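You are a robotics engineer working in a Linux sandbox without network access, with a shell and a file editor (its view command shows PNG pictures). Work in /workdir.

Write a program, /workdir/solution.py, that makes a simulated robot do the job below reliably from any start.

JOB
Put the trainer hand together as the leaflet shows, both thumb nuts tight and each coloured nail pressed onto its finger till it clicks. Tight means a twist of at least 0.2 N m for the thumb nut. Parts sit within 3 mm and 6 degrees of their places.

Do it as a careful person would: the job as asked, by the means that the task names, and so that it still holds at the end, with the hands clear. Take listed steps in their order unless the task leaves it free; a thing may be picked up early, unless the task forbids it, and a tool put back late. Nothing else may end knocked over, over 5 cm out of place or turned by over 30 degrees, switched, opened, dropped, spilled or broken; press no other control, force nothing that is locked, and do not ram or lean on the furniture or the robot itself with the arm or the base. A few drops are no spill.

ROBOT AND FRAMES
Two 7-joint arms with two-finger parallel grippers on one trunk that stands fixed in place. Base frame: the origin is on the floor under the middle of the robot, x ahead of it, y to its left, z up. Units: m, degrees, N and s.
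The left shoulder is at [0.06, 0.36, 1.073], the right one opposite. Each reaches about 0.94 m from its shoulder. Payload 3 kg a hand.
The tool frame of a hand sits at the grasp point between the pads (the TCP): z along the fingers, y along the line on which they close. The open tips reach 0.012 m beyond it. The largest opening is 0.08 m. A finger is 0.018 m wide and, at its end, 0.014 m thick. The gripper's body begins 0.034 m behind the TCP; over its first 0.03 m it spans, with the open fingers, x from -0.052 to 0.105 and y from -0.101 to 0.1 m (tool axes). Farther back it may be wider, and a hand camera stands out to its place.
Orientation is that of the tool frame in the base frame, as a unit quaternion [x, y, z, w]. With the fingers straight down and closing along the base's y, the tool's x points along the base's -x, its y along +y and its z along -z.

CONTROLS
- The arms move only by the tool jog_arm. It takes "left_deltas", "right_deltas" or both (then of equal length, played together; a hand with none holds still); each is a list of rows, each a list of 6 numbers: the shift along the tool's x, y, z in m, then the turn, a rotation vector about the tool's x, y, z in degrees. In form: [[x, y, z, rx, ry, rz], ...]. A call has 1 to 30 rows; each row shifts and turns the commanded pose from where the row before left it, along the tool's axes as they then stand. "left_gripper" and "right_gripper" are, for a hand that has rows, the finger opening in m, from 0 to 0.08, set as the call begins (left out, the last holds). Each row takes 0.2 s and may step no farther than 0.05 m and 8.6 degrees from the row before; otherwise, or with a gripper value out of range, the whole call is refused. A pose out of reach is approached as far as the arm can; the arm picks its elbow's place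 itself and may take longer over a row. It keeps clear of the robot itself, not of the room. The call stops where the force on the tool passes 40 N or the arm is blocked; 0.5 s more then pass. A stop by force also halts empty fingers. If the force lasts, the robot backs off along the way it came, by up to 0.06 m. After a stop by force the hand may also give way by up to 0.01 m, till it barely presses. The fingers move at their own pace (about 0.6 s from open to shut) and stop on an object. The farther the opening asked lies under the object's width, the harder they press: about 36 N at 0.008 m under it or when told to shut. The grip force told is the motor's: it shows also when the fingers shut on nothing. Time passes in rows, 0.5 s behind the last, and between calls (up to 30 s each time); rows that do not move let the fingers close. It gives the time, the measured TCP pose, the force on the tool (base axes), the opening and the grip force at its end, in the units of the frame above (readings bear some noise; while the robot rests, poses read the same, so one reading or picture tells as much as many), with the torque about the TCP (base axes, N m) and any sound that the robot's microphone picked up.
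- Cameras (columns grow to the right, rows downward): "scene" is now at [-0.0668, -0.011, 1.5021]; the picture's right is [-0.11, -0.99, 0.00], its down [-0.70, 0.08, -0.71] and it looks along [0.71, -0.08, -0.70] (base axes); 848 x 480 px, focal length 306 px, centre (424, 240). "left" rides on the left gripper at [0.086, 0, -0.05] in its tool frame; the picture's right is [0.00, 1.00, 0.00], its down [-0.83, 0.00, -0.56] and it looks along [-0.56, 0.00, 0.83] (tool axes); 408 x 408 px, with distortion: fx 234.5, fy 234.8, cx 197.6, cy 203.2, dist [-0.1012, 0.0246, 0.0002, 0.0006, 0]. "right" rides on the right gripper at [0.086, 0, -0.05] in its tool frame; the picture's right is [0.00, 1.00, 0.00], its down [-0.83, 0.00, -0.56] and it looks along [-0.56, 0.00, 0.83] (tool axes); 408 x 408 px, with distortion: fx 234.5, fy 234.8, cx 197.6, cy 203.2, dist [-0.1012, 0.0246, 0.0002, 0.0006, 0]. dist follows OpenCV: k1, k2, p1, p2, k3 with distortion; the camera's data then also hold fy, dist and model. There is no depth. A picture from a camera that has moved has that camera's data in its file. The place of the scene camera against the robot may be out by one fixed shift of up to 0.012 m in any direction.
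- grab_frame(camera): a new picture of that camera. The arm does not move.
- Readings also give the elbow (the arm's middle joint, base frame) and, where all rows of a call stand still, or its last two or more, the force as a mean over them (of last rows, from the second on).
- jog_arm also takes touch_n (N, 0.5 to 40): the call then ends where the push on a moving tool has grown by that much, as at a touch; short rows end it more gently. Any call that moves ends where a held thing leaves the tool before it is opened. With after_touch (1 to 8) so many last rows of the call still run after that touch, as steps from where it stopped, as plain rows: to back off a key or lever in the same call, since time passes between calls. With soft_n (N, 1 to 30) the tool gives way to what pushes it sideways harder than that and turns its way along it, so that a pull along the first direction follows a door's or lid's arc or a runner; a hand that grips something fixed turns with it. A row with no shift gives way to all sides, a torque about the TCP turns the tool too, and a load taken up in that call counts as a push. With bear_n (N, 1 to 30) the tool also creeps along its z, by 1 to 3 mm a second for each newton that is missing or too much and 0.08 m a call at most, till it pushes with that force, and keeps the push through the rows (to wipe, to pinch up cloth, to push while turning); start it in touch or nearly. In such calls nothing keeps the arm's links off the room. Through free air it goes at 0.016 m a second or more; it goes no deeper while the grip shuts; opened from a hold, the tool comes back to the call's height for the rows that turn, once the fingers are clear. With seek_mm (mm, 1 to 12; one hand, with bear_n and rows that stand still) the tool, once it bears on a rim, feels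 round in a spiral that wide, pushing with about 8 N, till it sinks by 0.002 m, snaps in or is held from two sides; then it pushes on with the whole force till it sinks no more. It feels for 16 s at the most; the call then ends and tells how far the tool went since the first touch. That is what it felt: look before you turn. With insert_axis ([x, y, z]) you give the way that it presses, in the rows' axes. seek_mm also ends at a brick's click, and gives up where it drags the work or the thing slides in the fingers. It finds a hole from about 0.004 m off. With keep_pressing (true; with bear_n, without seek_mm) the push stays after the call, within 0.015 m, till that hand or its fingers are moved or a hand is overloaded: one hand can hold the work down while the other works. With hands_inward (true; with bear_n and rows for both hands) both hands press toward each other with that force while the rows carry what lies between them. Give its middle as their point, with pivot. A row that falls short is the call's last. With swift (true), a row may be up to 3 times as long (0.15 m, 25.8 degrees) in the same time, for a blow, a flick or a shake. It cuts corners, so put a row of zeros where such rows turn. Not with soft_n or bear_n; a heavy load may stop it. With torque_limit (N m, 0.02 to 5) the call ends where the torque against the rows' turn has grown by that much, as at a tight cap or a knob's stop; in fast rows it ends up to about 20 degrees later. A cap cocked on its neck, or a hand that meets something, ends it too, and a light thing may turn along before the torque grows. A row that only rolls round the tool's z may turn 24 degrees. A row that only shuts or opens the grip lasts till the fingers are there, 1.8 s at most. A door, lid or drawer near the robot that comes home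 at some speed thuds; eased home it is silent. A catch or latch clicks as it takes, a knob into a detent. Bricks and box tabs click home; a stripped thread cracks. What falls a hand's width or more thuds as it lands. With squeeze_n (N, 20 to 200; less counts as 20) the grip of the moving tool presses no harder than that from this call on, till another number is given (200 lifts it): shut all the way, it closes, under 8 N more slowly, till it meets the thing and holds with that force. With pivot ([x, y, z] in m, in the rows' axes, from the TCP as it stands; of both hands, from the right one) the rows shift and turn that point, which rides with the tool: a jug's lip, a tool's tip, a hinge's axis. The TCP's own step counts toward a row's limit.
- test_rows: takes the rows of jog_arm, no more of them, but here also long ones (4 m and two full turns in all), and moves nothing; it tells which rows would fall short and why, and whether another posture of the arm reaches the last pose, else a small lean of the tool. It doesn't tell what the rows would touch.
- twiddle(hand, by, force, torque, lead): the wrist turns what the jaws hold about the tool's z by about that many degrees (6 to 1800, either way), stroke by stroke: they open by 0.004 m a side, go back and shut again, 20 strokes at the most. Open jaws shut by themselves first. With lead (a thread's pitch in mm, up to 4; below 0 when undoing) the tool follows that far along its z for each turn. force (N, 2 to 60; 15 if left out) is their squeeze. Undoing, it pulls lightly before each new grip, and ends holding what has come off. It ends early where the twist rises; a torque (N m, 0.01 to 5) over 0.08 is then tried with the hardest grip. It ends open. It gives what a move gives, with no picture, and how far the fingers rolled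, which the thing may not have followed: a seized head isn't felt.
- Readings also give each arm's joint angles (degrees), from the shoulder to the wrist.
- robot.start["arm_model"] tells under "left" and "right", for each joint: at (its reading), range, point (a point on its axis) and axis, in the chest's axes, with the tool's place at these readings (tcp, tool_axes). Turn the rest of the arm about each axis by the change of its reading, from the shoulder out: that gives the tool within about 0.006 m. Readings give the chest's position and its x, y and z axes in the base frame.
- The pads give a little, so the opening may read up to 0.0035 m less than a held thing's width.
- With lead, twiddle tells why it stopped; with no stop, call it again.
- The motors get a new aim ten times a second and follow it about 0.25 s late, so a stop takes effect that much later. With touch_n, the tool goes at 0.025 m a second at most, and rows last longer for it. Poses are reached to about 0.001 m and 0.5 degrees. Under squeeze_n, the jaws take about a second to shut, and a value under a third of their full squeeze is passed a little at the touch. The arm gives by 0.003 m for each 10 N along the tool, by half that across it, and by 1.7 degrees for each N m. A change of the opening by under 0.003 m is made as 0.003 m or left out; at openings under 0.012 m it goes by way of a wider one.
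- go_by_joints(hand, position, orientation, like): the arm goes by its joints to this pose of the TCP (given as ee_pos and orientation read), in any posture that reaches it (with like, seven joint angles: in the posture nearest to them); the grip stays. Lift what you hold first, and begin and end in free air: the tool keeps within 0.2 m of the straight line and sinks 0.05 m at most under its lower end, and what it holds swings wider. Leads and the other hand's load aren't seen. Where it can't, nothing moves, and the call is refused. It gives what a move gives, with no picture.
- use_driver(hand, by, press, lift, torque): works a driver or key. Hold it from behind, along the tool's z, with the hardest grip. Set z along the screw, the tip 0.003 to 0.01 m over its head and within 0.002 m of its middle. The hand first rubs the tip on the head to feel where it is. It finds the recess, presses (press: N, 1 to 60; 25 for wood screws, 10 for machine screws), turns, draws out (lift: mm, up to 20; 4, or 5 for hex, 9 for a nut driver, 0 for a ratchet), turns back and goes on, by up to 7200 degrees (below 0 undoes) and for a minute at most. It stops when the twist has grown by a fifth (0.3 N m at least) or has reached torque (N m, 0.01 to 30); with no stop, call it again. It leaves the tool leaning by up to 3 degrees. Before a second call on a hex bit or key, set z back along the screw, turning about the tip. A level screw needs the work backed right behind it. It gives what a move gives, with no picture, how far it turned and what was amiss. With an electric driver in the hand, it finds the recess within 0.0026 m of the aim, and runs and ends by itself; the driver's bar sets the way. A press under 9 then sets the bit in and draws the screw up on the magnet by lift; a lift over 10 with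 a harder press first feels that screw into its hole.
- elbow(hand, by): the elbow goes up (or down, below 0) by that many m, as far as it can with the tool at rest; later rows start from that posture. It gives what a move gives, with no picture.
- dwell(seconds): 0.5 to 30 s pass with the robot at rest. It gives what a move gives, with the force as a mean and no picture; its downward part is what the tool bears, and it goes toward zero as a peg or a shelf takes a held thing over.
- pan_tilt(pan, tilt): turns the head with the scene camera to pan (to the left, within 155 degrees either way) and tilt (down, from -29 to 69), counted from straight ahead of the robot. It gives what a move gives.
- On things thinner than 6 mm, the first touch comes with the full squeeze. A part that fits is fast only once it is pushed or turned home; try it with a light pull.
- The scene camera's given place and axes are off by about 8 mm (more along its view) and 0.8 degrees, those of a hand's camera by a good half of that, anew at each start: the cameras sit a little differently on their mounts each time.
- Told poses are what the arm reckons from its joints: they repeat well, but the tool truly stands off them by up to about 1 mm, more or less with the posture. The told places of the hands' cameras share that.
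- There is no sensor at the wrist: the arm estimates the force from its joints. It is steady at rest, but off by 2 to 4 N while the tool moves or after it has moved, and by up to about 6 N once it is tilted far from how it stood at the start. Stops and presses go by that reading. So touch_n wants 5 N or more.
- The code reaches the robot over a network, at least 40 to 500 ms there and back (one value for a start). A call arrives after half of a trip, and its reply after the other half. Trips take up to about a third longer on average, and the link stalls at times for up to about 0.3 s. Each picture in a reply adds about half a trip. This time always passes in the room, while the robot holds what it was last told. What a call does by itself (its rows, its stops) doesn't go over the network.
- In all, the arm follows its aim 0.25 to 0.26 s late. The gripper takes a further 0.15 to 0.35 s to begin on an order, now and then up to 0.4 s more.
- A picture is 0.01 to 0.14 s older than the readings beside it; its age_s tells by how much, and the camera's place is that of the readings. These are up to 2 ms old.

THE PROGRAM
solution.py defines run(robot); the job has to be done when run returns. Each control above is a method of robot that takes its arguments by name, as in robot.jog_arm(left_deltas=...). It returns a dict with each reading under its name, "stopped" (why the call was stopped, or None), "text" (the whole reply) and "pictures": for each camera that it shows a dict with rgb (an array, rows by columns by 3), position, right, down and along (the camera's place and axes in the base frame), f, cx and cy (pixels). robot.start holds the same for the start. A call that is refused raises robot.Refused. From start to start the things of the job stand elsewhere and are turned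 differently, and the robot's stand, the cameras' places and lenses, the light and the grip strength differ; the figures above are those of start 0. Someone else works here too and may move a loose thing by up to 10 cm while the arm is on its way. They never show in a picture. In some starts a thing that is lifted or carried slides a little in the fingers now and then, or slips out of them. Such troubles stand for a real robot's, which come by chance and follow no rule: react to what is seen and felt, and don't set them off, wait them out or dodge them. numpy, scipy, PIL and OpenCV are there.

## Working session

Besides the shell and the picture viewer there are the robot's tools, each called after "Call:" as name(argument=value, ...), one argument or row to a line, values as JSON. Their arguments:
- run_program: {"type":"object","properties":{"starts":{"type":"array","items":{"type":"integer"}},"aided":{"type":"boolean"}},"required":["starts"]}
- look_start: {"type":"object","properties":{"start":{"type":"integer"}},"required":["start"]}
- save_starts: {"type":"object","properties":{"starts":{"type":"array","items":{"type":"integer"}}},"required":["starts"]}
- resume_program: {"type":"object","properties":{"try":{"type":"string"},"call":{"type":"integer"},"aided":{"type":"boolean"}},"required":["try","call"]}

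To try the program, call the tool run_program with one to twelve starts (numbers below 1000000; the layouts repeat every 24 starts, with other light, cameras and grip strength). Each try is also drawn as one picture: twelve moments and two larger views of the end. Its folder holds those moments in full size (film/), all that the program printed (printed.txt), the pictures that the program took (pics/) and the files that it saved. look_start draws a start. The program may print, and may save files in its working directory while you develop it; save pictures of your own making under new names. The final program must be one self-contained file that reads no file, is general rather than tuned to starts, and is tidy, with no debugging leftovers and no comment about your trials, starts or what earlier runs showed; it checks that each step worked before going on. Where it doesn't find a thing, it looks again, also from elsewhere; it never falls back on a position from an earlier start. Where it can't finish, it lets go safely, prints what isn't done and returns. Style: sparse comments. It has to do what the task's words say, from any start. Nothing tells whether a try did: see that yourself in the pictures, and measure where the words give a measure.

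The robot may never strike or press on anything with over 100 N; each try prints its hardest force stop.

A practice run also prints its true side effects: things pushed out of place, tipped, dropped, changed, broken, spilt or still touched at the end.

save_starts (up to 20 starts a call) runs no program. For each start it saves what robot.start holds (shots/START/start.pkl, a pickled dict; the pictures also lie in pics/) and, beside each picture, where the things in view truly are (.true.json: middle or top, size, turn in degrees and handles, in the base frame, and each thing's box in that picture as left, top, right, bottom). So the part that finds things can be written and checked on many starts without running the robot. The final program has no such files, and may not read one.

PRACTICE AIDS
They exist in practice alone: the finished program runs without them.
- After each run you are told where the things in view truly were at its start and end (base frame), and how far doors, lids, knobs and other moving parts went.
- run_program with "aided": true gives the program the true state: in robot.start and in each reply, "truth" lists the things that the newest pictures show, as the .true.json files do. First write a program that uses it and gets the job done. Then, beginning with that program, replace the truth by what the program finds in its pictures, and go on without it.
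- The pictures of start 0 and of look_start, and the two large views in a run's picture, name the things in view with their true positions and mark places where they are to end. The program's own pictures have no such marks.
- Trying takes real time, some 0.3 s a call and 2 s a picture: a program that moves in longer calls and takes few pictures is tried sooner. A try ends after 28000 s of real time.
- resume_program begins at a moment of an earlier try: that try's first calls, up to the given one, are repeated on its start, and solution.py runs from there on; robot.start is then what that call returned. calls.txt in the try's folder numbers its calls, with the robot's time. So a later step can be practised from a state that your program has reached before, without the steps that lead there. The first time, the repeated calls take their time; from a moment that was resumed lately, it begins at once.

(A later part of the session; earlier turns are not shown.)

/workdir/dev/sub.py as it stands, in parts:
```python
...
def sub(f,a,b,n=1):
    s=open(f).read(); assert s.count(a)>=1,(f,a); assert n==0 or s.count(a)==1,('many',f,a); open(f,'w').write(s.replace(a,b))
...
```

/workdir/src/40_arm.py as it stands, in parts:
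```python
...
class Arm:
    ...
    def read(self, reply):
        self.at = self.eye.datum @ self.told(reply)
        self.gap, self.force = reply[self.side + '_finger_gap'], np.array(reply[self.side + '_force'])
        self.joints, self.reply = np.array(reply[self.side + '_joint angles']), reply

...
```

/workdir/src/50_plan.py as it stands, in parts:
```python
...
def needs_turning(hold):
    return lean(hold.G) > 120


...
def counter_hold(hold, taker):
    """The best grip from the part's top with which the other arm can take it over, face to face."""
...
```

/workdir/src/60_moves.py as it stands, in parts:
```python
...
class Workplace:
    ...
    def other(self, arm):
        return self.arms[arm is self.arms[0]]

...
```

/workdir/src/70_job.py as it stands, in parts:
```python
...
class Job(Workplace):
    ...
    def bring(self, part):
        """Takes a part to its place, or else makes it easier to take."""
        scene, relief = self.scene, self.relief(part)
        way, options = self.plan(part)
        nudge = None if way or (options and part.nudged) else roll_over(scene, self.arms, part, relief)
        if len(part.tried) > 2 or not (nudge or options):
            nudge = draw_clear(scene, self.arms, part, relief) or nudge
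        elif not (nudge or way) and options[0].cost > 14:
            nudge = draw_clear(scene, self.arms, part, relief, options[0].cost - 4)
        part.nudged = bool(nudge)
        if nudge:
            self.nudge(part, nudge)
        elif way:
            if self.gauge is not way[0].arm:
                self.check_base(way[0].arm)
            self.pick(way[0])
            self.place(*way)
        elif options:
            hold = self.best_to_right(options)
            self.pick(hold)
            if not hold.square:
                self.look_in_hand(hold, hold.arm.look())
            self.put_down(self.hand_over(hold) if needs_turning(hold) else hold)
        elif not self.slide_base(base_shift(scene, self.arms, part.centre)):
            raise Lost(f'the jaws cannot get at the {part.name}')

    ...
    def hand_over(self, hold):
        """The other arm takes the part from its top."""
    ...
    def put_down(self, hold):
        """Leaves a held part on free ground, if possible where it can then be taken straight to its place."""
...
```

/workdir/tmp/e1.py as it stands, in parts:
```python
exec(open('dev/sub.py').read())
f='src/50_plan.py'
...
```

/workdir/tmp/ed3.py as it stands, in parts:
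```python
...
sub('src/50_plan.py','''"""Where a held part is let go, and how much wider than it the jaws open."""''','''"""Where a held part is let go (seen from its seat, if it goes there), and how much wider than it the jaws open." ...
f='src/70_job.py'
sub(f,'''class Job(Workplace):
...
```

```bash
cd /workdir; python3 - <<'E'
exec(open('dev/sub.py').read())
J='src/70_job.py'
sub(J,"""            self.put_down(self.hand_over(hold) if needs_turning(hold) else hold)
""","""            if needs_turning(hold) and counter_hold(hold, self.other(hold.arm)):
                hold = self.hand_over(hold)
            self.put_down(hold)
""")
E
./mk.sh dev/trace.py; rm -rf tmp/src_053; cp -r src tmp/src_053; df -h /workdir | tail -1; cat dev/sum.py
```

```text
2242 solution.py
/dev/vda        252G  5.4G   76G   7% /
# one block per run: oddities of the trace and true final errors
import sys,glob,re
for d in sorted(glob.glob(f'/workdir/runs/{sys.argv[1]}_start*'),key=lambda d:int(d.split('start')[1])):
    n=int(d.split('start')[1]); L=open(d+'/trace.txt').read().split('\n')
    print('==',n,'layout',n%24,'|',' | '.join(open(d+'/printed.txt').read().strip().split('\n')[-2:]))
    out=[]
    for l in L:
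        if re.search(r'(pick|place|hand_over|put_down|review|nudge) !!|bring !! Lost|inspect .* False|thread False|press_on False|fast=False|press_home False|tighten False|REFUSED|Traceback|Error|thud|crack|pop|nudge |put_down at|hand_over \w|blocked|40 N|track_base False|calibrate False|missing \[.+\]',l): out.append(re.sub(r'\s+',' ',l.strip())[:int(sys.argv[2]) if len(sys.argv)>2 else 90])
    print('\n'.join('   '+o for o in out))
```

Call:
run_program(
  starts=[120,121,122,123,124,125,126,127,128,129,130,131],
  aided=true,
)

```text
start 120: the program ran to its end; ended at 243 s after 135 calls; force stops 0; side effects: none; picture: runs/053_start120/film.png
truly, at the start (base frame, m): trainer hand base middle [0.79, -0.049, 0.777], turned -101.0 degrees; hand cushion middle [0.88, 0.118, 0.76], turned -90.0 degrees; trainer palm middle [0.878, 0.207, 0.766], turned -90.0 degrees; trainer hand back middle [0.878, 0.308, 0.76], turned -90.0 degrees; wrist cuff middle [0.715, 0.314, 0.755], turned 169.0 degrees; trainer thumb middle [0.788, -0.378, 0.762], turned -89.0 degrees; trainer medium finger middle [0.831, -0.223, 0.76], turned -110.0 degrees; trainer long finger middle [0.788, -0.278, 0.763], turned -89.0 degrees; trainer medium finger middle [0.789, -0.428, 0.763], turned -89.0 degrees; trainer short finger middle [0.787, -0.328, 0.762], turned -89.0 degrees; thumb nut middle [0.724, 0.145, 0.755], turned -45.0 degrees; thumb nut middle [0.789, 0.288, 0.755], turned 94.0 degrees; purple trainer nail middle [0.679, -0.33, 0.763], turned -89.0 degrees; red trainer nail middle [0.68, -0.43, 0.763], turned -89.0 degrees; teal trainer nail middle [0.678, -0.23, 0.763], turned -89.0 degrees; yellow trainer nail middle [0.678, -0.28, 0.763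], turned -89.0 degrees
truly, at the end (base frame, m): trainer hand base middle [0.741, -0.029, 0.777], turned -101.0 degrees; hand cushion middle [0.79, -0.051, 0.759], turned -100.0 degrees; trainer palm middle [0.789, -0.045, 0.775], turned -101.0 degrees; trainer hand back middle [0.878, 0.308, 0.76], turned -90.0 degrees; wrist cuff middle [0.715, 0.314, 0.755], turned 169.0 degrees; trainer thumb middle [0.788, -0.378, 0.762], turned -89.0 degrees; trainer medium finger middle [0.831, -0.223, 0.76], turned -110.0 degrees; trainer long finger middle [0.788, -0.278, 0.763], turned -89.0 degrees; trainer medium finger middle [0.789, -0.428, 0.763], turned -89.0 degrees; trainer short finger middle [0.787, -0.328, 0.762], turned -89.0 degrees; thumb nut middle [0.723, 0.145, 0.755], turned -45.0 degrees; thumb nut middle [0.789, 0.288, 0.755], turned 94.0 degrees; purple trainer nail middle [0.679, -0.33, 0.763], turned -89.0 degrees; red trainer nail middle [0.68, -0.43, 0.763], turned -89.0 degrees; teal trainer nail middle [0.678, -0.23, 0.763], turned -89.0 degrees; yellow trainer nail middle [0.678, -0.28, 0.763], turned -89.0 degrees
there is no room to put the palm down
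Stopped: there is no room to put the palm down
Not done: palm, thumb, little finger, middle finger, index finger, ring finger, back, cuff, front nut, rear nut, purple nail, blue nail, teal nail, red nail, yellow nail
sim 243 s, cpu 50 s, calls 135

start 121: the program ran to its end; ended at 1308 s after 707 calls; force stops 0; side effects: none; picture: runs/053_start121/film.png
truly, at the start (base frame, m): trainer hand base middle [0.738, 0.03, 0.777], turned -70.0 degrees; hand cushion middle [0.83, 0.218, 0.76], turned -90.0 degrees; trainer palm middle [0.828, 0.307, 0.766], turned -90.0 degrees; trainer hand back middle [0.828, 0.408, 0.76], turned -90.0 degrees; wrist cuff middle [0.716, 0.373, 0.758], turned 81.0 degrees; trainer thumb middle [0.814, -0.32, 0.762], turned -86.0 degrees; trainer medium finger middle [0.877, -0.295, 0.756], turned 11.0 degrees; trainer long finger middle [0.809, -0.22, 0.763], turned -86.0 degrees; trainer medium finger middle [0.818, -0.37, 0.763], turned -86.0 degrees; trainer short finger middle [0.811, -0.27, 0.762], turned -86.0 degrees; thumb nut middle [0.713, 0.294, 0.755], turned 84.0 degrees; thumb nut middle [0.675, 0.465, 0.749], turned 34.0 degrees; purple trainer nail middle [0.703, -0.277, 0.763], turned -86.0 degrees; red trainer nail middle [0.709, -0.377, 0.763], turned -86.0 degrees; teal trainer nail middle [0.697, -0.177, 0.763], turned -86.0 degrees; yellow trainer nail middle [0.7, -0.227, 0.763], turned -86.0 degrees
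truly, at the end (base frame, m): trainer hand base middle [0.695, 0.036, 0.777], turned -70.0 degrees; hand cushion middle [0.747, 0.041, 0.759], turned -70.0 degrees; trainer palm middle [0.744, 0.047, 0.775], turned -70.0 degrees; trainer hand back middle [0.744, 0.046, 0.791], turned -70.0 degrees; wrist cuff middle [0.782, 0.055, 0.791], turned 110.0 degrees; trainer thumb middle [0.694, 0.1, 0.781], turned -130.0 degrees; trainer medium finger middle [0.67, -0.003, 0.781], turned -62.0 degrees; trainer long finger middle [0.652, 0.026, 0.781], turned -77.0 degrees; trainer medium finger middle [0.65, 0.056, 0.781], turned -91.0 degrees; trainer short finger middle [0.688, -0.025, 0.781], turned -49.0 degrees; thumb nut middle [0.729, 0.036, 0.803], turned 45.0 degrees; thumb nut middle [0.782, 0.055, 0.808], turned 33.0 degrees; purple trainer nail middle [0.671, 0.119, 0.788], turned -132.0 degrees; red trainer nail middle [0.614, 0.057, 0.788], turned -93.0 degrees; teal trainer nail middle [0.61, 0.016, 0.788], turned -78.0 degrees; yellow trainer nail middle [0.638, -0.019, 0.788], turned -63.0 degrees
The trainer hand is together.
sim 1308 s, cpu 116 s, calls 707

start 122: the program ran to its end; ended at 1475 s after 882 calls; force stops 0; side effects: none; picture: runs/053_start122/film.png
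truly, at the start (base frame, m): trainer hand base middle [0.768, -0.022, 0.777], turned -92.0 degrees; hand cushion middle [0.827, 0.192, 0.76], turned -93.0 degrees; trainer palm middle [0.83, 0.281, 0.766], turned -93.0 degrees; trainer hand back middle [0.835, 0.382, 0.76], turned -93.0 degrees; wrist cuff middle [0.659, 0.373, 0.755], turned 127.0 degrees; trainer thumb middle [0.81, -0.36, 0.762], turned -90.0 degrees; trainer medium finger middle [0.777, -0.152, 0.749], turned 178.0 degrees; trainer long finger middle [0.811, -0.26, 0.763], turned -90.0 degrees; trainer medium finger middle [0.638, -0.36, 0.748], turned -5.0 degrees; trainer short finger middle [0.809, -0.31, 0.762], turned -90.0 degrees; thumb nut middle [0.717, 0.267, 0.755], turned 34.0 degrees; thumb nut middle [0.713, 0.205, 0.755], turned 0.0 degrees; purple trainer nail middle [0.701, -0.31, 0.763], turned -90.0 degrees; red trainer nail middle [0.701, -0.41, 0.763], turned -90.0 degrees; teal trainer nail middle [0.701, -0.21, 0.763], turned -90.0 degrees; yellow trainer nail middle [0.701, -0.26, 0.763], turned -90.0 degrees
truly, at the end (base frame, m): trainer hand base middle [0.673, 0.027, 0.777], turned -91.0 degrees; hand cushion middle [0.723, 0.014, 0.759], turned -91.0 degrees; trainer palm middle [0.723, 0.019, 0.775], turned -92.0 degrees; trainer hand back middle [0.723, 0.019, 0.791], turned -91.0 degrees; wrist cuff middle [0.761, 0.012, 0.791], turned -92.0 degrees; trainer thumb middle [0.696, 0.086, 0.781], turned -150.0 degrees; trainer medium finger middle [0.637, 0.001, 0.781], turned -83.0 degrees; trainer long finger middle [0.63, 0.032, 0.781], turned -98.0 degrees; trainer medium finger middle [0.64, 0.062, 0.781], turned -110.0 degrees; trainer short finger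 middle [0.645, -0.028, 0.781], turned -68.0 degrees; thumb nut middle [0.705, 0.014, 0.803], turned -9.0 degrees; thumb nut middle [0.761, 0.013, 0.808], turned -42.0 degrees; purple trainer nail middle [0.681, 0.112, 0.788], turned -150.0 degrees; red trainer nail middle [0.606, 0.074, 0.788], turned -109.0 degrees; teal trainer nail middle [0.587, 0.037, 0.788], turned -93.0 degrees; yellow trainer nail middle [0.601, -0.003, 0.788], turned -83.0 degrees
truly, parts that move: pink mailer front wall turns from 90 (shut) to 0 (open) degrees: 0 at the start, 0 to 0 on the way, 0 at the end; pink mailer right front ear turns from 90 (shut) to 0 (open) degrees: -0 at the start, -0 to -0 on the way, -0 at the end; pink mailer left front ear turns from 90 (shut) to 0 (open) degrees: -0 at the start, -0 to -0 on the way, -0 at the end
The trainer hand is together.
sim 1475 s, cpu 112 s, calls 882

start 123: the program ran to its end; ended at 1475 s after 733 calls; force stops 0; side effects: none; picture: runs/053_start123/film.png
truly, at the start (base frame, m): trainer hand base middle [0.785, -0.062, 0.777], turned -89.0 degrees; hand cushion middle [0.808, 0.113, 0.76], turned -85.0 degrees; trainer palm middle [0.799, 0.202, 0.766], turned -85.0 degrees; trainer hand back middle [0.79, 0.303, 0.76], turned -85.0 degrees; wrist cuff middle [0.668, 0.307, 0.758], turned 61.0 degrees; trainer thumb middle [0.81, -0.41, 0.762], turned -90.0 degrees; trainer medium finger middle [0.803, -0.249, 0.763], turned -119.0 degrees; trainer long finger middle [0.811, -0.31, 0.763], turned -90.0 degrees; trainer medium finger middle [0.644, -0.395, 0.749], turned -85.0 degrees; trainer short finger middle [0.809, -0.36, 0.762], turned -90.0 degrees; thumb nut middle [0.652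, 0.209, 0.755], turned -172.0 degrees; thumb nut middle [0.675, 0.16, 0.755], turned -49.0 degrees; purple trainer nail middle [0.701, -0.36, 0.763], turned -90.0 degrees; red trainer nail middle [0.701, -0.46, 0.763], turned -90.0 degrees; teal trainer nail middle [0.701, -0.26, 0.763], turned -90.0 degrees; yellow trainer nail middle [0.701, -0.31, 0.763], turned -90.0 degrees
truly, at the end (base frame, m): trainer hand base middle [0.675, -0.05, 0.777], turned -89.0 degrees; hand cushion middle [0.726, -0.061, 0.759], turned -89.0 degrees; trainer palm middle [0.724, -0.055, 0.775], turned -89.0 degrees; trainer hand back middle [0.725, -0.056, 0.791], turned -88.0 degrees; wrist cuff middle [0.763, -0.06, 0.791], turned 91.0 degrees; trainer thumb middle [0.695, 0.011, 0.781], turned -150.0 degrees; trainer medium finger middle [0.64, -0.016, 0.781], turned -110.0 degrees; trainer long finger middle [0.631, -0.045, 0.781], turned -95.0 degrees; trainer medium finger middle [0.639, -0.078, 0.781], turned -80.0 degrees; trainer short finger middle [0.649, -0.105, 0.781], turned -67.0 degrees; thumb nut middle [0.763, -0.06, 0.808], turned 162.0 degrees; thumb nut middle [0.707, -0.061, 0.803], turned -58.0 degrees; purple trainer nail middle [0.68, 0.036, 0.788], turned -149.0 degrees; red trainer nail middle [0.606, -0.003, 0.788], turned -109.0 degrees; teal trainer nail middle [0.587, -0.042, 0.788], turned -95.0 degrees; yellow trainer nail middle [0.603, -0.085, 0.788], turned -79.0 degrees
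The trainer hand is together.
sim 1475 s, cpu 102 s, calls 733

start 124: the program ran to its end; ended at 1498 s after 712 calls; force stops 0; side effects: none; picture: runs/053_start124/film.png
truly, at the start (base frame, m): trainer hand base middle [0.766, -0.093, 0.777], turned -91.0 degrees; hand cushion middle [0.812, 0.105, 0.76], turned -95.0 degrees; trainer palm middle [0.819, 0.194, 0.766], turned -95.0 degrees; trainer hand back middle [0.828, 0.295, 0.76], turned -95.0 degrees; wrist cuff middle [0.674, 0.359, 0.755], turned 75.0 degrees; trainer thumb middle [0.815, -0.414, 0.762], turned -91.0 degrees; trainer medium finger middle [0.815, -0.266, 0.763], turned 69.0 degrees; trainer long finger middle [0.818, -0.314, 0.763], turned -91.0 degrees; trainer medium finger middle [0.814, -0.464, 0.763], turned -91.0 degrees; trainer short finger middle [0.816, -0.364, 0.762], turned -91.0 degrees; thumb nut middle [0.686, 0.244, 0.755], turned -8.0 degrees; thumb nut middle [0.72, 0.159, 0.755], turned -9.0 degrees; purple trainer nail middle [0.708, -0.362, 0.763], turned -91.0 degrees; red trainer nail middle [0.706, -0.462, 0.763], turned -91.0 degrees; teal trainer nail middle [0.71, -0.262, 0.763], turned -91.0 degrees; yellow trainer nail middle [0.709, -0.312, 0.763], turned -91.0 degrees
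truly, at the end (base frame, m): trainer hand base middle [0.683, -0.053, 0.777], turned -91.0 degrees; hand cushion middle [0.734, -0.065, 0.759], turned -91.0 degrees; trainer palm middle [0.733, -0.061, 0.775], turned -90.0 degrees; trainer hand back middle [0.732, -0.061, 0.791], turned -89.0 degrees; wrist cuff middle [0.771, -0.065, 0.791], turned -90.0 degrees; trainer thumb middle [0.704, 0.006, 0.781], turned -151.0 degrees; trainer medium finger middle [0.647, -0.081, 0.781], turned -83.0 degrees; trainer long finger middle [0.64, -0.049, 0.781], turned -99.0 degrees; trainer medium finger middle [0.649, -0.019, 0.781], turned -112.0 degrees; trainer short finger middle [0.656, -0.109, 0.781], turned -69.0 degrees; thumb nut middle [0.715, -0.065, 0.803], turned -24.0 degrees; thumb nut middle [0.771, -0.066, 0.808], turned -5.0 degrees; purple trainer nail middle [0.69, 0.032, 0.788], turned -150.0 degrees; red trainer nail middle [0.615, -0.006, 0.788], turned -113.0 degrees; teal trainer nail middle [0.597, -0.042, 0.788], turned -97.0 degrees; yellow trainer nail middle [0.611, -0.085, 0.788], turned -82.0 degrees
truly, parts that move: pink mailer right front ear turns from 90 (shut) to 0 (open) degrees: -0 at the start, -0 to -0 on the way, -0 at the end; pink mailer front wall turns from 90 (shut) to 0 (open) degrees: 0 at the start, 0 to 0 on the way, 0 at the end; pink mailer left front ear turns from 90 (shut) to 0 (open) degrees: -0 at the start, -0 to -0 on the way, -0 at the end
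the part slipped out of the grip
The trainer hand is together.
sim 1498 s, cpu 99 s, calls 712

start 125: the program ran to its end; ended at 1651 s after 768 calls; force stops 0; side effects: none; picture: runs/053_start125/film.png
truly, at the start (base frame, m): trainer hand base middle [0.734, -0.016, 0.777], turned -71.0 degrees; hand cushion middle [0.839, 0.196, 0.76], turned -86.0 degrees; trainer palm middle [0.831, 0.285, 0.766], turned -86.0 degrees; trainer hand back middle [0.823, 0.386, 0.76], turned -86.0 degrees; wrist cuff middle [0.681, 0.379, 0.758], turned 91.0 degrees; trainer thumb middle [0.798, -0.417, 0.761], turned -26.0 degrees; trainer medium finger middle [0.903, -0.334, 0.756], turned -154.0 degrees; trainer long finger middle [0.822, -0.266, 0.763], turned -89.0 degrees; trainer medium finger middle [0.644, -0.366, 0.748], turned 177.0 degrees; trainer short finger middle [0.82, -0.341, 0.763], turned 88.0 degrees; thumb nut middle [0.677, 0.259, 0.755], turned -152.0 degrees; thumb nut middle [0.73, 0.285, 0.755], turned 157.0 degrees; purple trainer nail middle [0.713, -0.317, 0.763], turned -89.0 degrees; red trainer nail middle [0.714, -0.417, 0.763], turned -89.0 degrees; teal trainer nail middle [0.712, -0.217, 0.763], turned -89.0 degrees; yellow trainer nail middle [0.712, -0.267, 0.763], turned -89.0 degrees
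truly, at the end (base frame, m): trainer hand base middle [0.707, 0.024, 0.777], turned -70.0 degrees; hand cushion middle [0.759, 0.031, 0.759], turned -70.0 degrees; trainer palm middle [0.755, 0.035, 0.775], turned -69.0 degrees; trainer hand back middle [0.756, 0.035, 0.791], turned -69.0 degrees; wrist cuff middle [0.794, 0.043, 0.791], turned -70.0 degrees; trainer thumb middle [0.705, 0.088, 0.781], turned -131.0 degrees; trainer medium finger middle [0.682, -0.015, 0.781], turned -63.0 degrees; trainer long finger middle [0.664, 0.013, 0.781], turned -77.0 degrees; trainer medium finger middle [0.662, 0.043, 0.781], turned -91.0 degrees; trainer short finger middle [0.701, -0.038, 0.781], turned -49.0 degrees; thumb nut middle [0.741, 0.024, 0.803], turned 164.0 degrees; thumb nut middle [0.794, 0.044, 0.808], turned 125.0 degrees; purple trainer nail middle [0.683, 0.107, 0.788], turned -130.0 degrees; red trainer nail middle [0.626, 0.044, 0.788], turned -87.0 degrees; teal trainer nail middle [0.622, 0.003, 0.788], turned -75.0 degrees; yellow trainer nail middle [0.65, -0.032, 0.788], turned -61.0 degrees
the part slipped out of the grip
The trainer hand is together.
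sim 1651 s, cpu 128 s, calls 768

start 126: the program ran to its end; ended at 1238 s after 704 calls; force stops 0; side effects: none; picture: runs/053_start126/film.png
truly, at the start (base frame, m): trainer hand base middle [0.768, -0.025, 0.777], turned -82.0 degrees; hand cushion middle [0.837, 0.165, 0.76], turned -87.0 degrees; trainer palm middle [0.83, 0.254, 0.766], turned -87.0 degrees; trainer hand back middle [0.825, 0.355, 0.76], turned -87.0 degrees; wrist cuff middle [0.653, 0.334, 0.755], turned -2.0 degrees; trainer thumb middle [0.639, -0.411, 0.748], turned 144.0 degrees; trainer medium finger middle [0.81, -0.21, 0.763], turned -90.0 degrees; trainer long finger middle [0.797, -0.256, 0.763], turned 104.0 degrees; trainer medium finger middle [0.796, -0.416, 0.763], turned -81.0 degrees; trainer short finger middle [0.758, -0.33, 0.756], turned 166.0 degrees; thumb nut middle [0.66, 0.248, 0.749], turned -176.0 degrees; thumb nut middle [0.708, 0.288, 0.755], turned 151.0 degrees; purple trainer nail middle [0.701, -0.31, 0.763], turned -90.0 degrees; red trainer nail middle [0.701, -0.41, 0.763], turned -90.0 degrees; teal trainer nail middle [0.701, -0.21, 0.763], turned -90.0 degrees; yellow trainer nail middle [0.701, -0.26, 0.763], turned -90.0 degrees
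truly, at the end (base frame, m): trainer hand base middle [0.686, -0.038, 0.777], turned -82.0 degrees; hand cushion middle [0.737, -0.043, 0.759], turned -83.0 degrees; trainer palm middle [0.737, -0.037, 0.775], turned -83.0 degrees; trainer hand back middle [0.736, -0.038, 0.791], turned -82.0 degrees; wrist cuff middle [0.775, -0.038, 0.791], turned 99.0 degrees; trainer thumb middle [0.699, 0.024, 0.781], turned -140.0 degrees; trainer medium finger middle [0.654, -0.07, 0.781], turned -74.0 degrees; trainer long finger middle [0.643, -0.039, 0.781], turned -88.0 degrees; trainer medium finger middle [0.648, -0.008, 0.781], turned -103.0 degrees; trainer short finger middle [0.667, -0.095, 0.781], turned -62.0 degrees; thumb nut middle [0.719, -0.046, 0.803], turned 120.0 degrees; thumb nut middle [0.775, -0.038, 0.808], turned 144.0 degrees; purple trainer nail middle [0.68, 0.047, 0.788], turned -140.0 degrees; red trainer nail middle [0.612, 0.0, 0.788], turned -101.0 degrees; teal trainer nail middle [0.6, -0.041, 0.788], turned -87.0 degrees; yellow trainer nail middle [0.619, -0.08, 0.788], turned -76.0 degrees
The trainer hand is together.
sim 1238 s, cpu 95 s, calls 704

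start 127: the program ran to its end; ended at 1266 s after 700 calls; force stops 1, the hardest at 40 N; side effects: none; picture: runs/053_start127/film.png
truly, at the start (base frame, m): trainer hand base middle [0.742, -0.022, 0.777], turned -99.0 degrees; hand cushion middle [0.82, 0.152, 0.76], turned -90.0 degrees; trainer palm middle [0.819, 0.242, 0.766], turned -90.0 degrees; trainer hand back middle [0.819, 0.343, 0.76], turned -90.0 degrees; wrist cuff middle [0.609, 0.288, 0.75], turned -86.0 degrees; trainer thumb middle [0.743, -0.363, 0.762], turned -92.0 degrees; trainer medium finger middle [0.775, -0.168, 0.748], turned -88.0 degrees; trainer long finger middle [0.747, -0.263, 0.763], turned -92.0 degrees; trainer medium finger middle [0.742, -0.413, 0.763], turned -92.0 degrees; trainer short finger middle [0.744, -0.313, 0.762], turned -92.0 degrees; thumb nut middle [0.708, 0.174, 0.755], turned -66.0 degrees; thumb nut middle [0.659, 0.374, 0.755], turned -87.0 degrees; purple trainer nail middle [0.636, -0.31, 0.763], turned -92.0 degrees; red trainer nail middle [0.634, -0.41, 0.763], turned -92.0 degrees; teal trainer nail middle [0.639, -0.21, 0.763], turned -92.0 degrees; yellow trainer nail middle [0.638, -0.26, 0.763], turned -92.0 degrees
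truly, at the end (base frame, m): trainer hand base middle [0.689, -0.014, 0.777], turned -98.0 degrees; hand cushion middle [0.737, -0.033, 0.759], turned -99.0 degrees; trainer palm middle [0.738, -0.028, 0.775], turned -99.0 degrees; trainer hand back middle [0.736, -0.028, 0.791], turned -98.0 degrees; wrist cuff middle [0.774, -0.038, 0.791], turned 82.0 degrees; trainer thumb middle [0.719, 0.043, 0.781], turned -159.0 degrees; trainer medium finger middle [0.649, -0.035, 0.781], turned -92.0 degrees; trainer long finger middle [0.648, -0.002, 0.781], turned -106.0 degrees; trainer medium finger middle [0.66, 0.025, 0.781], turned -119.0 degrees; trainer short finger middle [0.655, -0.065, 0.781], turned -77.0 degrees; thumb nut middle [0.719, -0.03, 0.803], turned -92.0 degrees; thumb nut middle [0.774, -0.038, 0.808], turned -91.0 degrees; purple trainer nail middle [0.709, 0.07, 0.788], turned -159.0 degrees; red trainer nail middle [0.628, 0.043, 0.788], turned -118.0 degrees; teal trainer nail middle [0.606, 0.01, 0.788], turned -105.0 degrees; yellow trainer nail middle [0.613, -0.034, 0.788], turned -93.0 degrees
the cuff has moved
The trainer hand is together.
sim 1266 s, cpu 97 s, calls 700

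start 128: the program ran to its end; ended at 1340 s after 689 calls; force stops 0; side effects: none; picture: runs/053_start128/film.png
truly, at the start (base frame, m): trainer hand base middle [0.756, -0.026, 0.777], turned -80.0 degrees; hand cushion middle [0.842, 0.147, 0.76], turned -89.0 degrees; trainer palm middle [0.839, 0.236, 0.766], turned -89.0 degrees; trainer hand back middle [0.837, 0.337, 0.76], turned -89.0 degrees; wrist cuff middle [0.652, 0.295, 0.75], turned -100.0 degrees; trainer thumb middle [0.821, -0.405, 0.763], turned -141.0 degrees; trainer medium finger middle [0.91, -0.393, 0.752], turned 163.0 degrees; trainer long finger middle [0.796, -0.274, 0.763], turned 85.0 degrees; trainer medium finger middle [0.651, -0.33, 0.748], turned 7.0 degrees; trainer short finger middle [0.811, -0.319, 0.762], turned 89.0 degrees; thumb nut middle [0.748, 0.305, 0.755], turned -135.0 degrees; thumb nut middle [0.654, 0.198, 0.747], turned -149.0 degrees; purple trainer nail middle [0.701, -0.31, 0.763], turned -90.0 degrees; red trainer nail middle [0.701, -0.41, 0.763], turned -90.0 degrees; teal trainer nail middle [0.701, -0.21, 0.763], turned -90.0 degrees; yellow trainer nail middle [0.701, -0.26, 0.763], turned -90.0 degrees
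truly, at the end (base frame, m): trainer hand base middle [0.687, -0.047, 0.777], turned -79.0 degrees; hand cushion middle [0.738, -0.049, 0.759], turned -79.0 degrees; trainer palm middle [0.737, -0.044, 0.775], turned -79.0 degrees; trainer hand back middle [0.736, -0.044, 0.791], turned -79.0 degrees; wrist cuff middle [0.776, -0.042, 0.791], turned -78.0 degrees; trainer thumb middle [0.696, 0.016, 0.781], turned -139.0 degrees; trainer medium finger middle [0.656, -0.08, 0.781], turned -71.0 degrees; trainer long finger middle [0.644, -0.051, 0.781], turned -86.0 degrees; trainer medium finger middle [0.647, -0.019, 0.781], turned -101.0 degrees; trainer short finger middle [0.671, -0.106, 0.781], turned -58.0 degrees; thumb nut middle [0.72, -0.053, 0.803], turned 166.0 degrees; thumb nut middle [0.775, -0.042, 0.808], turned 134.0 degrees; purple trainer nail middle [0.677, 0.038, 0.788], turned -137.0 degrees; red trainer nail middle [0.611, -0.012, 0.788], turned -101.0 degrees; teal trainer nail middle [0.6, -0.054, 0.788], turned -84.0 degrees; yellow trainer nail middle [0.622, -0.092, 0.788], turned -72.0 degrees
the cuff has moved
The trainer hand is together.
sim 1340 s, cpu 111 s, calls 689

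start 129: the program ran to its end; ended at 1193 s after 662 calls; force stops 0; side effects: none; picture: runs/053_start129/film.png
truly, at the start (base frame, m): trainer hand base middle [0.752, 0.114, 0.777], turned -88.0 degrees; hand cushion middle [0.83, 0.268, 0.76], turned -90.0 degrees; trainer palm middle [0.828, 0.357, 0.766], turned -90.0 degrees; trainer hand back middle [0.828, 0.458, 0.76], turned -90.0 degrees; wrist cuff middle [0.665, 0.518, 0.75], turned 52.0 degrees; trainer thumb middle [0.813, -0.281, 0.762], turned -91.0 degrees; trainer medium finger middle [0.772, -0.357, 0.755], turned 39.0 degrees; trainer long finger middle [0.83, -0.194, 0.763], turned 91.0 degrees; trainer medium finger middle [0.64, -0.238, 0.748], turned 152.0 degrees; trainer short finger middle [0.8, -0.24, 0.763], turned 88.0 degrees; thumb nut middle [0.66, 0.442, 0.751], turned -75.0 degrees; thumb nut middle [0.653, 0.292, 0.747], turned 175.0 degrees; purple trainer nail middle [0.706, -0.229, 0.763], turned -91.0 degrees; red trainer nail middle [0.704, -0.329, 0.763], turned -91.0 degrees; teal trainer nail middle [0.707, -0.129, 0.763], turned -91.0 degrees; yellow trainer nail middle [0.707, -0.179, 0.763], turned -91.0 degrees
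truly, at the end (base frame, m): trainer hand base middle [0.682, 0.042, 0.777], turned -88.0 degrees; hand cushion middle [0.732, 0.032, 0.759], turned -88.0 degrees; trainer palm middle [0.732, 0.037, 0.775], turned -87.0 degrees; trainer hand back middle [0.731, 0.037, 0.791], turned -87.0 degrees; wrist cuff middle [0.77, 0.034, 0.791], turned 92.0 degrees; trainer thumb middle [0.701, 0.103, 0.781], turned -150.0 degrees; trainer medium finger middle [0.647, 0.014, 0.781], turned -82.0 degrees; trainer long finger middle [0.639, 0.045, 0.781], turned -96.0 degrees; trainer medium finger middle [0.646, 0.075, 0.781], turned -110.0 degrees; trainer short finger middle [0.658, -0.014, 0.781], turned -68.0 degrees; thumb nut middle [0.77, 0.033, 0.808], turned 120.0 degrees; thumb nut middle [0.714, 0.031, 0.803], turned 96.0 degrees; purple trainer nail middle [0.687, 0.128, 0.788], turned -149.0 degrees; red trainer nail middle [0.612, 0.087, 0.788], turned -111.0 degrees; teal trainer nail middle [0.596, 0.049, 0.788], turned -94.0 degrees; yellow trainer nail middle [0.611, 0.009, 0.788], turned -85.0 degrees
The trainer hand is together.
sim 1193 s, cpu 91 s, calls 662

start 130: the program ran to its end; ended at 1157 s after 648 calls; force stops 1, the hardest at 40 N; side effects: none; picture: runs/053_start130/film.png
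truly, at the start (base frame, m): trainer hand base middle [0.779, -0.02, 0.777], turned -89.0 degrees; hand cushion middle [0.824, 0.188, 0.76], turned -90.0 degrees; trainer palm middle [0.822, 0.277, 0.766], turned -90.0 degrees; trainer hand back middle [0.821, 0.378, 0.76], turned -90.0 degrees; wrist cuff middle [0.721, 0.419, 0.755], turned -134.0 degrees; trainer thumb middle [0.813, -0.358, 0.762], turned -88.0 degrees; trainer medium finger middle [0.9, -0.456, 0.748], turned -97.0 degrees; trainer long finger middle [0.789, -0.238, 0.762], turned -150.0 degrees; trainer medium finger middle [0.815, -0.408, 0.763], turned -88.0 degrees; trainer short finger middle [0.641, -0.365, 0.752], turned 121.0 degrees; thumb nut middle [0.913, 0.217, 0.747], turned 7.0 degrees; thumb nut middle [0.731, 0.238, 0.755], turned 5.0 degrees; purple trainer nail middle [0.703, -0.311, 0.763], turned -88.0 degrees; red trainer nail middle [0.706, -0.411, 0.763], turned -88.0 degrees; teal trainer nail middle [0.7, -0.211, 0.763], turned -88.0 degrees; yellow trainer nail middle [0.702, -0.261, 0.763], turned -88.0 degrees
truly, at the end (base frame, m): trainer hand base middle [0.668, 0.024, 0.777], turned -90.0 degrees; hand cushion middle [0.718, 0.013, 0.759], turned -90.0 degrees; trainer palm middle [0.717, 0.018, 0.775], turned -89.0 degrees; trainer hand back middle [0.717, 0.017, 0.791], turned -89.0 degrees; wrist cuff middle [0.757, 0.013, 0.791], turned -90.0 degrees; trainer thumb middle [0.688, 0.084, 0.781], turned -151.0 degrees; trainer medium finger middle [0.632, -0.003, 0.781], turned -85.0 degrees; trainer long finger middle [0.624, 0.029, 0.781], turned -98.0 degrees; trainer medium finger middle [0.632, 0.058, 0.781], turned -111.0 degrees; trainer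 short finger middle [0.641, -0.032, 0.781], turned -69.0 degrees; thumb nut middle [0.756, 0.013, 0.808], turned 41.0 degrees; thumb nut middle [0.7, 0.013, 0.803], turned -22.0 degrees; purple trainer nail middle [0.674, 0.11, 0.788], turned -150.0 degrees; red trainer nail middle [0.598, 0.071, 0.788], turned -109.0 degrees; teal trainer nail middle [0.581, 0.035, 0.788], turned -97.0 degrees; yellow trainer nail middle [0.596, -0.006, 0.788], turned -86.0 degrees
The trainer hand is together.
sim 1157 s, cpu 91 s, calls 648

start 131: the program ran to its end; ended at 1281 s after 644 calls; force stops 0; side effects: none; picture: runs/053_start131/film.png
truly, at the start (base frame, m): trainer hand base middle [0.762, 0.028, 0.777], turned -111.0 degrees; hand cushion middle [0.828, 0.223, 0.76], turned -87.0 degrees; trainer palm middle [0.821, 0.312, 0.766], turned -87.0 degrees; trainer hand back middle [0.815, 0.413, 0.76], turned -87.0 degrees; wrist cuff middle [0.655, 0.388, 0.755], turned -57.0 degrees; trainer thumb middle [0.81, -0.323, 0.759], turned -71.0 degrees; trainer medium finger middle [0.764, -0.163, 0.763], turned 102.0 degrees; trainer long finger middle [0.765, -0.219, 0.763], turned -94.0 degrees; trainer medium finger middle [0.753, -0.368, 0.763], turned -94.0 degrees; trainer short finger middle [0.76, -0.269, 0.762], turned -94.0 degrees; thumb nut middle [0.727, 0.424, 0.755], turned -67.0 degrees; thumb nut middle [0.656, 0.253, 0.751], turned -74.0 degrees; purple trainer nail middle [0.652, -0.26, 0.763], turned -94.0 degrees; red trainer nail middle [0.645, -0.36, 0.763], turned -94.0 degrees; teal trainer nail middle [0.66, -0.161, 0.763], turned -94.0 degrees; yellow trainer nail middle [0.656, -0.211, 0.763], turned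 -94.0 degrees
truly, at the end (base frame, m): trainer hand base middle [0.698, 0.008, 0.777], turned -112.0 degrees; hand cushion middle [0.74, -0.022, 0.759], turned -112.0 degrees; trainer palm middle [0.74, -0.017, 0.775], turned -111.0 degrees; trainer hand back middle [0.741, -0.017, 0.791], turned -111.0 degrees; wrist cuff middle [0.776, -0.037, 0.791], turned -111.0 degrees; trainer thumb middle [0.738, 0.056, 0.781], turned -174.0 degrees; trainer medium finger middle [0.653, -0.004, 0.781], turned -107.0 degrees; trainer long finger middle [0.657, 0.028, 0.781], turned -120.0 degrees; trainer medium finger middle [0.677, 0.052, 0.781], turned -134.0 degrees; trainer short finger middle [0.652, -0.034, 0.781], turned -93.0 degrees; thumb nut middle [0.723, -0.015, 0.803], turned -106.0 degrees; thumb nut middle [0.775, -0.036, 0.808], turned 7.0 degrees; purple trainer nail middle [0.735, 0.085, 0.788], turned -171.0 degrees; red trainer nail middle [0.651, 0.077, 0.788], turned -132.0 degrees; teal trainer nail middle [0.62, 0.049, 0.788], turned -119.0 degrees; yellow trainer nail middle [0.618, 0.006, 0.788], turned -106.0 degrees
truly, parts that move: pink mailer front wall turns from 90 (shut) to 0 (open) degrees: 0 at the start, 0 to 0 on the way, 0 at the end; pink mailer right front ear turns from 90 (shut) to 0 (open) degrees: -0 at the start, -0 to -0 on the way, -0 at the end; nail bar stool seat turns from 0 (shut) to 360 (open) degrees: 0 at the start, 0 to 0 on the way, 0 at the end; pink mailer left front ear turns from 90 (shut) to 0 (open) degrees: -0 at the start, -0 to -0 on the way, -0 at the end
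The trainer hand is together.
sim 1281 s, cpu 95 s, calls 644
```

```bash
cd /workdir; cut -c1-200 runs/053_start120/trace.txt | sed -n '8,80p'
```

```text
  42    98  feel_table 0.0
  42    98  calibrate True score0.80 mount(-4.9,2.5,-0.3) err(0.7,0.4,-0.0) yaw0.5 tilt 0/0
  42    98 survey edge (0.001,0.606) missing [] shift (-50,25,0)
  42    98  slide_base (-50,25,0)
  47   106   track_base True score0.81 n780 err(0.1,0.6,0.0) yaw0.3 tilt 0/0
  48   109   grasp base r G(0,0,32) lean0/0 open12 room5.6 c0.0 look score0.81 n780 corr(-0.5,0.4,-0.0)
  51   113   grasp gap10.0 F(0,-0,1)
  59   122   track_base True score0.83 n795 err(1.0,0.5,0.0) yaw-0.3 tilt 0/0
  59   122  slide_base True
  59   122  slide_base (-5,0,0)
  59   122  slide_base False
  59   122 draw_base_near rest (-5,0,0)
  59   122 mount cushion
  64   131  inspect cushion True score0.93 n436 area4832 err(0.3,-0.2,-0.1) yaw0.0 tilt 0/0 at(880,118,760) gap0.04
  64   131   nudge cushion l shift(-50,-0,0) lean28 c8.5
  66   141    ~ jog_arm {'touch_n': 5} row 8 (left hand): touch  F (-1,-2,1) z40.3 gap0.0 []
  73   150  inspect cushion False score0.41 n421 area3518 true (857,116,760)t0
  77   155  inspect cushion False score0.44 n465 area4048 true (857,116,760)t0
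  85   163  inspect cushion True score0.94 n438 area4841 err(-0.5,-0.7,0.0) yaw0.4 tilt 0/0 at(856,115,760) gap0.04
  89   166   track_base True score0.81 n806 err(1.4,-0.2,0.0) yaw-0.1 tilt 0/0
  89   166   pick cushion l G(0,-22,13) lean15/15 open4 room5.7 c7.3
  91   168    grasp look score0.83 n173 corr(0.2,0.3,0.0)
  94   173    grasp gap52.4 F(1,-2,-1)
  95   175   place lift4.0 lean15 play6 c9.9
  98   178     look_in_hand score0.54/0.55/0.37 n119 moved(-0.5,-0.1,-0.5)(-0.0,0.3,0.5) err(-0.5,0.4,-0.5) yaw0.5 tilt 0/0
 101   182     ~ jog_arm {'touch_n': 7} row 4 (left hand): touch  F (-0,-0,-1) z86.3 gap52.4 []
 103   189     ~ jog_arm {'bear_n': 8} row 2 (left hand): it sank and bears again, or is held from two sides  F (0,-0,1) z28.3 gap52.6 [[-0.0006, 0.0004, -0.0567]]
 104   190    thread True off(-0.1,-0.1,0.6) F(0,-0,-1) | hover base 0.64 n587 miss(-0.1,2.0)
 111   196   track_base True score0.73 n289 err(1.4,-0.0,0.0) yaw-0.0 tilt 0/0
 111   196  inspect cushion True score0.94 n381 area3894 err(-0.2,0.1,-0.4) yaw-0.4 tilt 0/0 seat(1.0,-0.2,0.3,0.6)
 111   196 mount palm
 116   202  inspect palm True score0.85 n514 area7373 err(-0.1,0.6,-0.4) yaw-0.1 tilt 0/0 at(878,207,765) gap0.57
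 116   202   pick palm l G(0,47,17) lean30/30 open12 room5.9 c6.5
 118   209    grasp look score0.78 n226 corr(-0.3,-0.2,0.0)
 121   214    grasp gap51.6 F(-1,-2,1)
 122   216   place lift12.0 lean30 play6 c15.7
 125   220     look_in_hand score0.76/0.79/0.79 n121 moved(0.2,1.4,-4.0)(4.2,-0.0,0.2) err(0.2,-0.7,-1.3) yaw-0.0 tilt 4/3
 125   220    put_down palm l G(-0,47,18) lean30/26 open12 room5.9 c6.5
 125   220    put_down !! Trouble there is no room to put the palm down
 125   220   place !! Trouble there is no room to put the palm down
 125   220  bring !! Trouble there is no room to put the palm down
 125   220  recover 
 126   222   put_down palm l G(-0,47,18) lean30/26 open12 room5.9 c6.5
 126   222   put_down !! Trouble there is no room to put the palm down
 126   222   recover 
 127   224    put_down palm l G(-0,47,18) lean30/26 open12 room5.9 c6.5
 127   224    put_down !! Trouble there is no room to put the palm down
 127   224    recover 
 128   226     put_down palm l G(-0,47,18) lean30/26 open12 room5.9 c6.5
 128   226     put_down !! Trouble there is no room to put the palm down
 128   226    recover !! Trouble there is no room to put the palm down
 128   226   recover !! Trouble there is no room to put the palm down
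 128   226  recover !! Trouble there is no room to put the palm down
 128   226 mount !! Trouble there is no room to put the palm down
 129   232 ~ jog_arm {'touch_n': 7} row 25 (left hand): touch  F (-1,-1,0) z46.2 gap51.6 []
```

```bash
cd /workdir; python3 dev/sum.py 053 80 | grep -v "^$" | grep -v "put_down at\|hand_over" | tail -n +8
```

```text
   127 224 put_down !! Trouble there is no room to put the palm down
   128 226 put_down !! Trouble there is no room to put the palm down
== 121 layout 1 | The trainer hand is together. | sim 1308 s, cpu 116 s, calls 707
   352 533 thread False off(0.3,1.5,3.6) F(1,-1,2) | hover base 0.59 n1101 miss(0.5
== 122 layout 2 | The trainer hand is together. | sim 1475 s, cpu 112 s, calls 882
   233 335 nudge ring finger r shift(-1,-17,-0) lean0 c0.3
   259 365 nudge ring finger r shift(-1,-17,-0) lean0 c0.3
   285 394 nudge ring finger r shift(0,-17,0) lean0 c0.4
   311 424 nudge ring finger r shift(-1,-17,-0) lean0 c0.3
   337 454 nudge ring finger r shift(-1,-17,-0) lean0 c0.3
   380 497 nudge ring finger r shift(-0,-17,0) lean0 c0.3
== 123 layout 3 | The trainer hand is together. | sim 1475 s, cpu 102 s, calls 733
   246 422 nudge ring finger r shift(17,-0,-0) lean0 c0.4
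== 124 layout 4 | The trainer hand is together. | sim 1498 s, cpu 99 s, calls 712
   318 552 thread False off(0.3,-0.4,3.4) F(1,1,6) | hover base 0.75 n272 miss(1.4,
   325 562 thread False off(0.2,0.2,3.3) F(1,0,5) | hover base 0.73 n185 miss(0.5,-
   338 586 inspect cuff False score0.00 n375 area-1949 true (628,-275,750)t0
   342 592 inspect cuff False score0.00 n405 area-1877 true (628,-275,750)t0
   389 670 place !! Trouble the part slipped out of the grip
== 125 layout 5 | The trainer hand is together. | sim 1651 s, cpu 128 s, calls 768
   217 390 nudge ring finger r shift(-23,-11,0) lean24 c6.8
   235 425 place !! Trouble the part slipped out of the grip
   438 1111 tighten False
   442 1117 track_base False score0.14 n1015 err(-8.0,-8.2,0.0) yaw-2.4 tilt 0/0
   450 1126 inspect rear nut False score0.47 n127 area116 true (742,24,803)t0 (794,
   450 1126 inspect rear nut False score0.47 n127 area116 true (742,24,803)t0 (794,
== 126 layout 6 | The trainer hand is together. | sim 1238 s, cpu 95 s, calls 704
   168 256 thread False off(0.4,-0.3,2.1) F(2,-1,4) | hover base 0.78 n348 miss(0.1
   177 264 thread False off(-0.0,-0.4,4.8) F(0,0,-0) | hover base 0.77 n341 miss(1.
== 127 layout 7 | The trainer hand is together. | sim 1266 s, cpu 97 s, calls 700
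   323 457 pick !! Trouble the cuff has moved
   328 461 inspect cuff False score0.07 n361 area-881 true (793,-276,758)t0
   332 465 inspect cuff False score0.12 n357 area-649 true (793,-276,758)t0
   568 1119 ~ jog_arm {} row 3 (right hand): the force on the tool passed its limit
== 128 layout 8 | The trainer hand is together. | sim 1340 s, cpu 111 s, calls 689
   212 342 nudge ring finger r shift(0,-105,0) lean28 c8.6
   221 366 inspect ring finger False score0.46 n333 area989 true (911,-484,748)t0 (
   225 372 nudge ring finger r shift(-10,-7,0) lean32 c10.6
   233 389 nudge ring finger r shift(-41,-28,0) lean28 c8.6
   241 407 nudge ring finger r shift(-50,-0,0) lean20 c4.6
   324 522 pick !! Trouble the cuff has moved
   329 527 inspect cuff False score0.00 n402 area-1874 true (605,354,750)t0
   333 532 inspect cuff False score0.00 n374 area-1943 true (605,354,750)t0
== 129 layout 9 | The trainer hand is together. | sim 1193 s, cpu 91 s, calls 662
== 130 layout 10 | The trainer hand is together. | sim 1157 s, cpu 91 s, calls 648
   161 244 inspect middle finger False score0.00 n472 area-1742 true (763,-253,756)
   165 249 inspect middle finger False score0.00 n420 area-1656 true (763,-253,756)
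   562 1074 ~ jog_arm {} row 3 (right hand): the force on the tool passed its limit
== 131 layout 11 | The trainer hand is together. | sim 1281 s, cpu 95 s, calls 644
```

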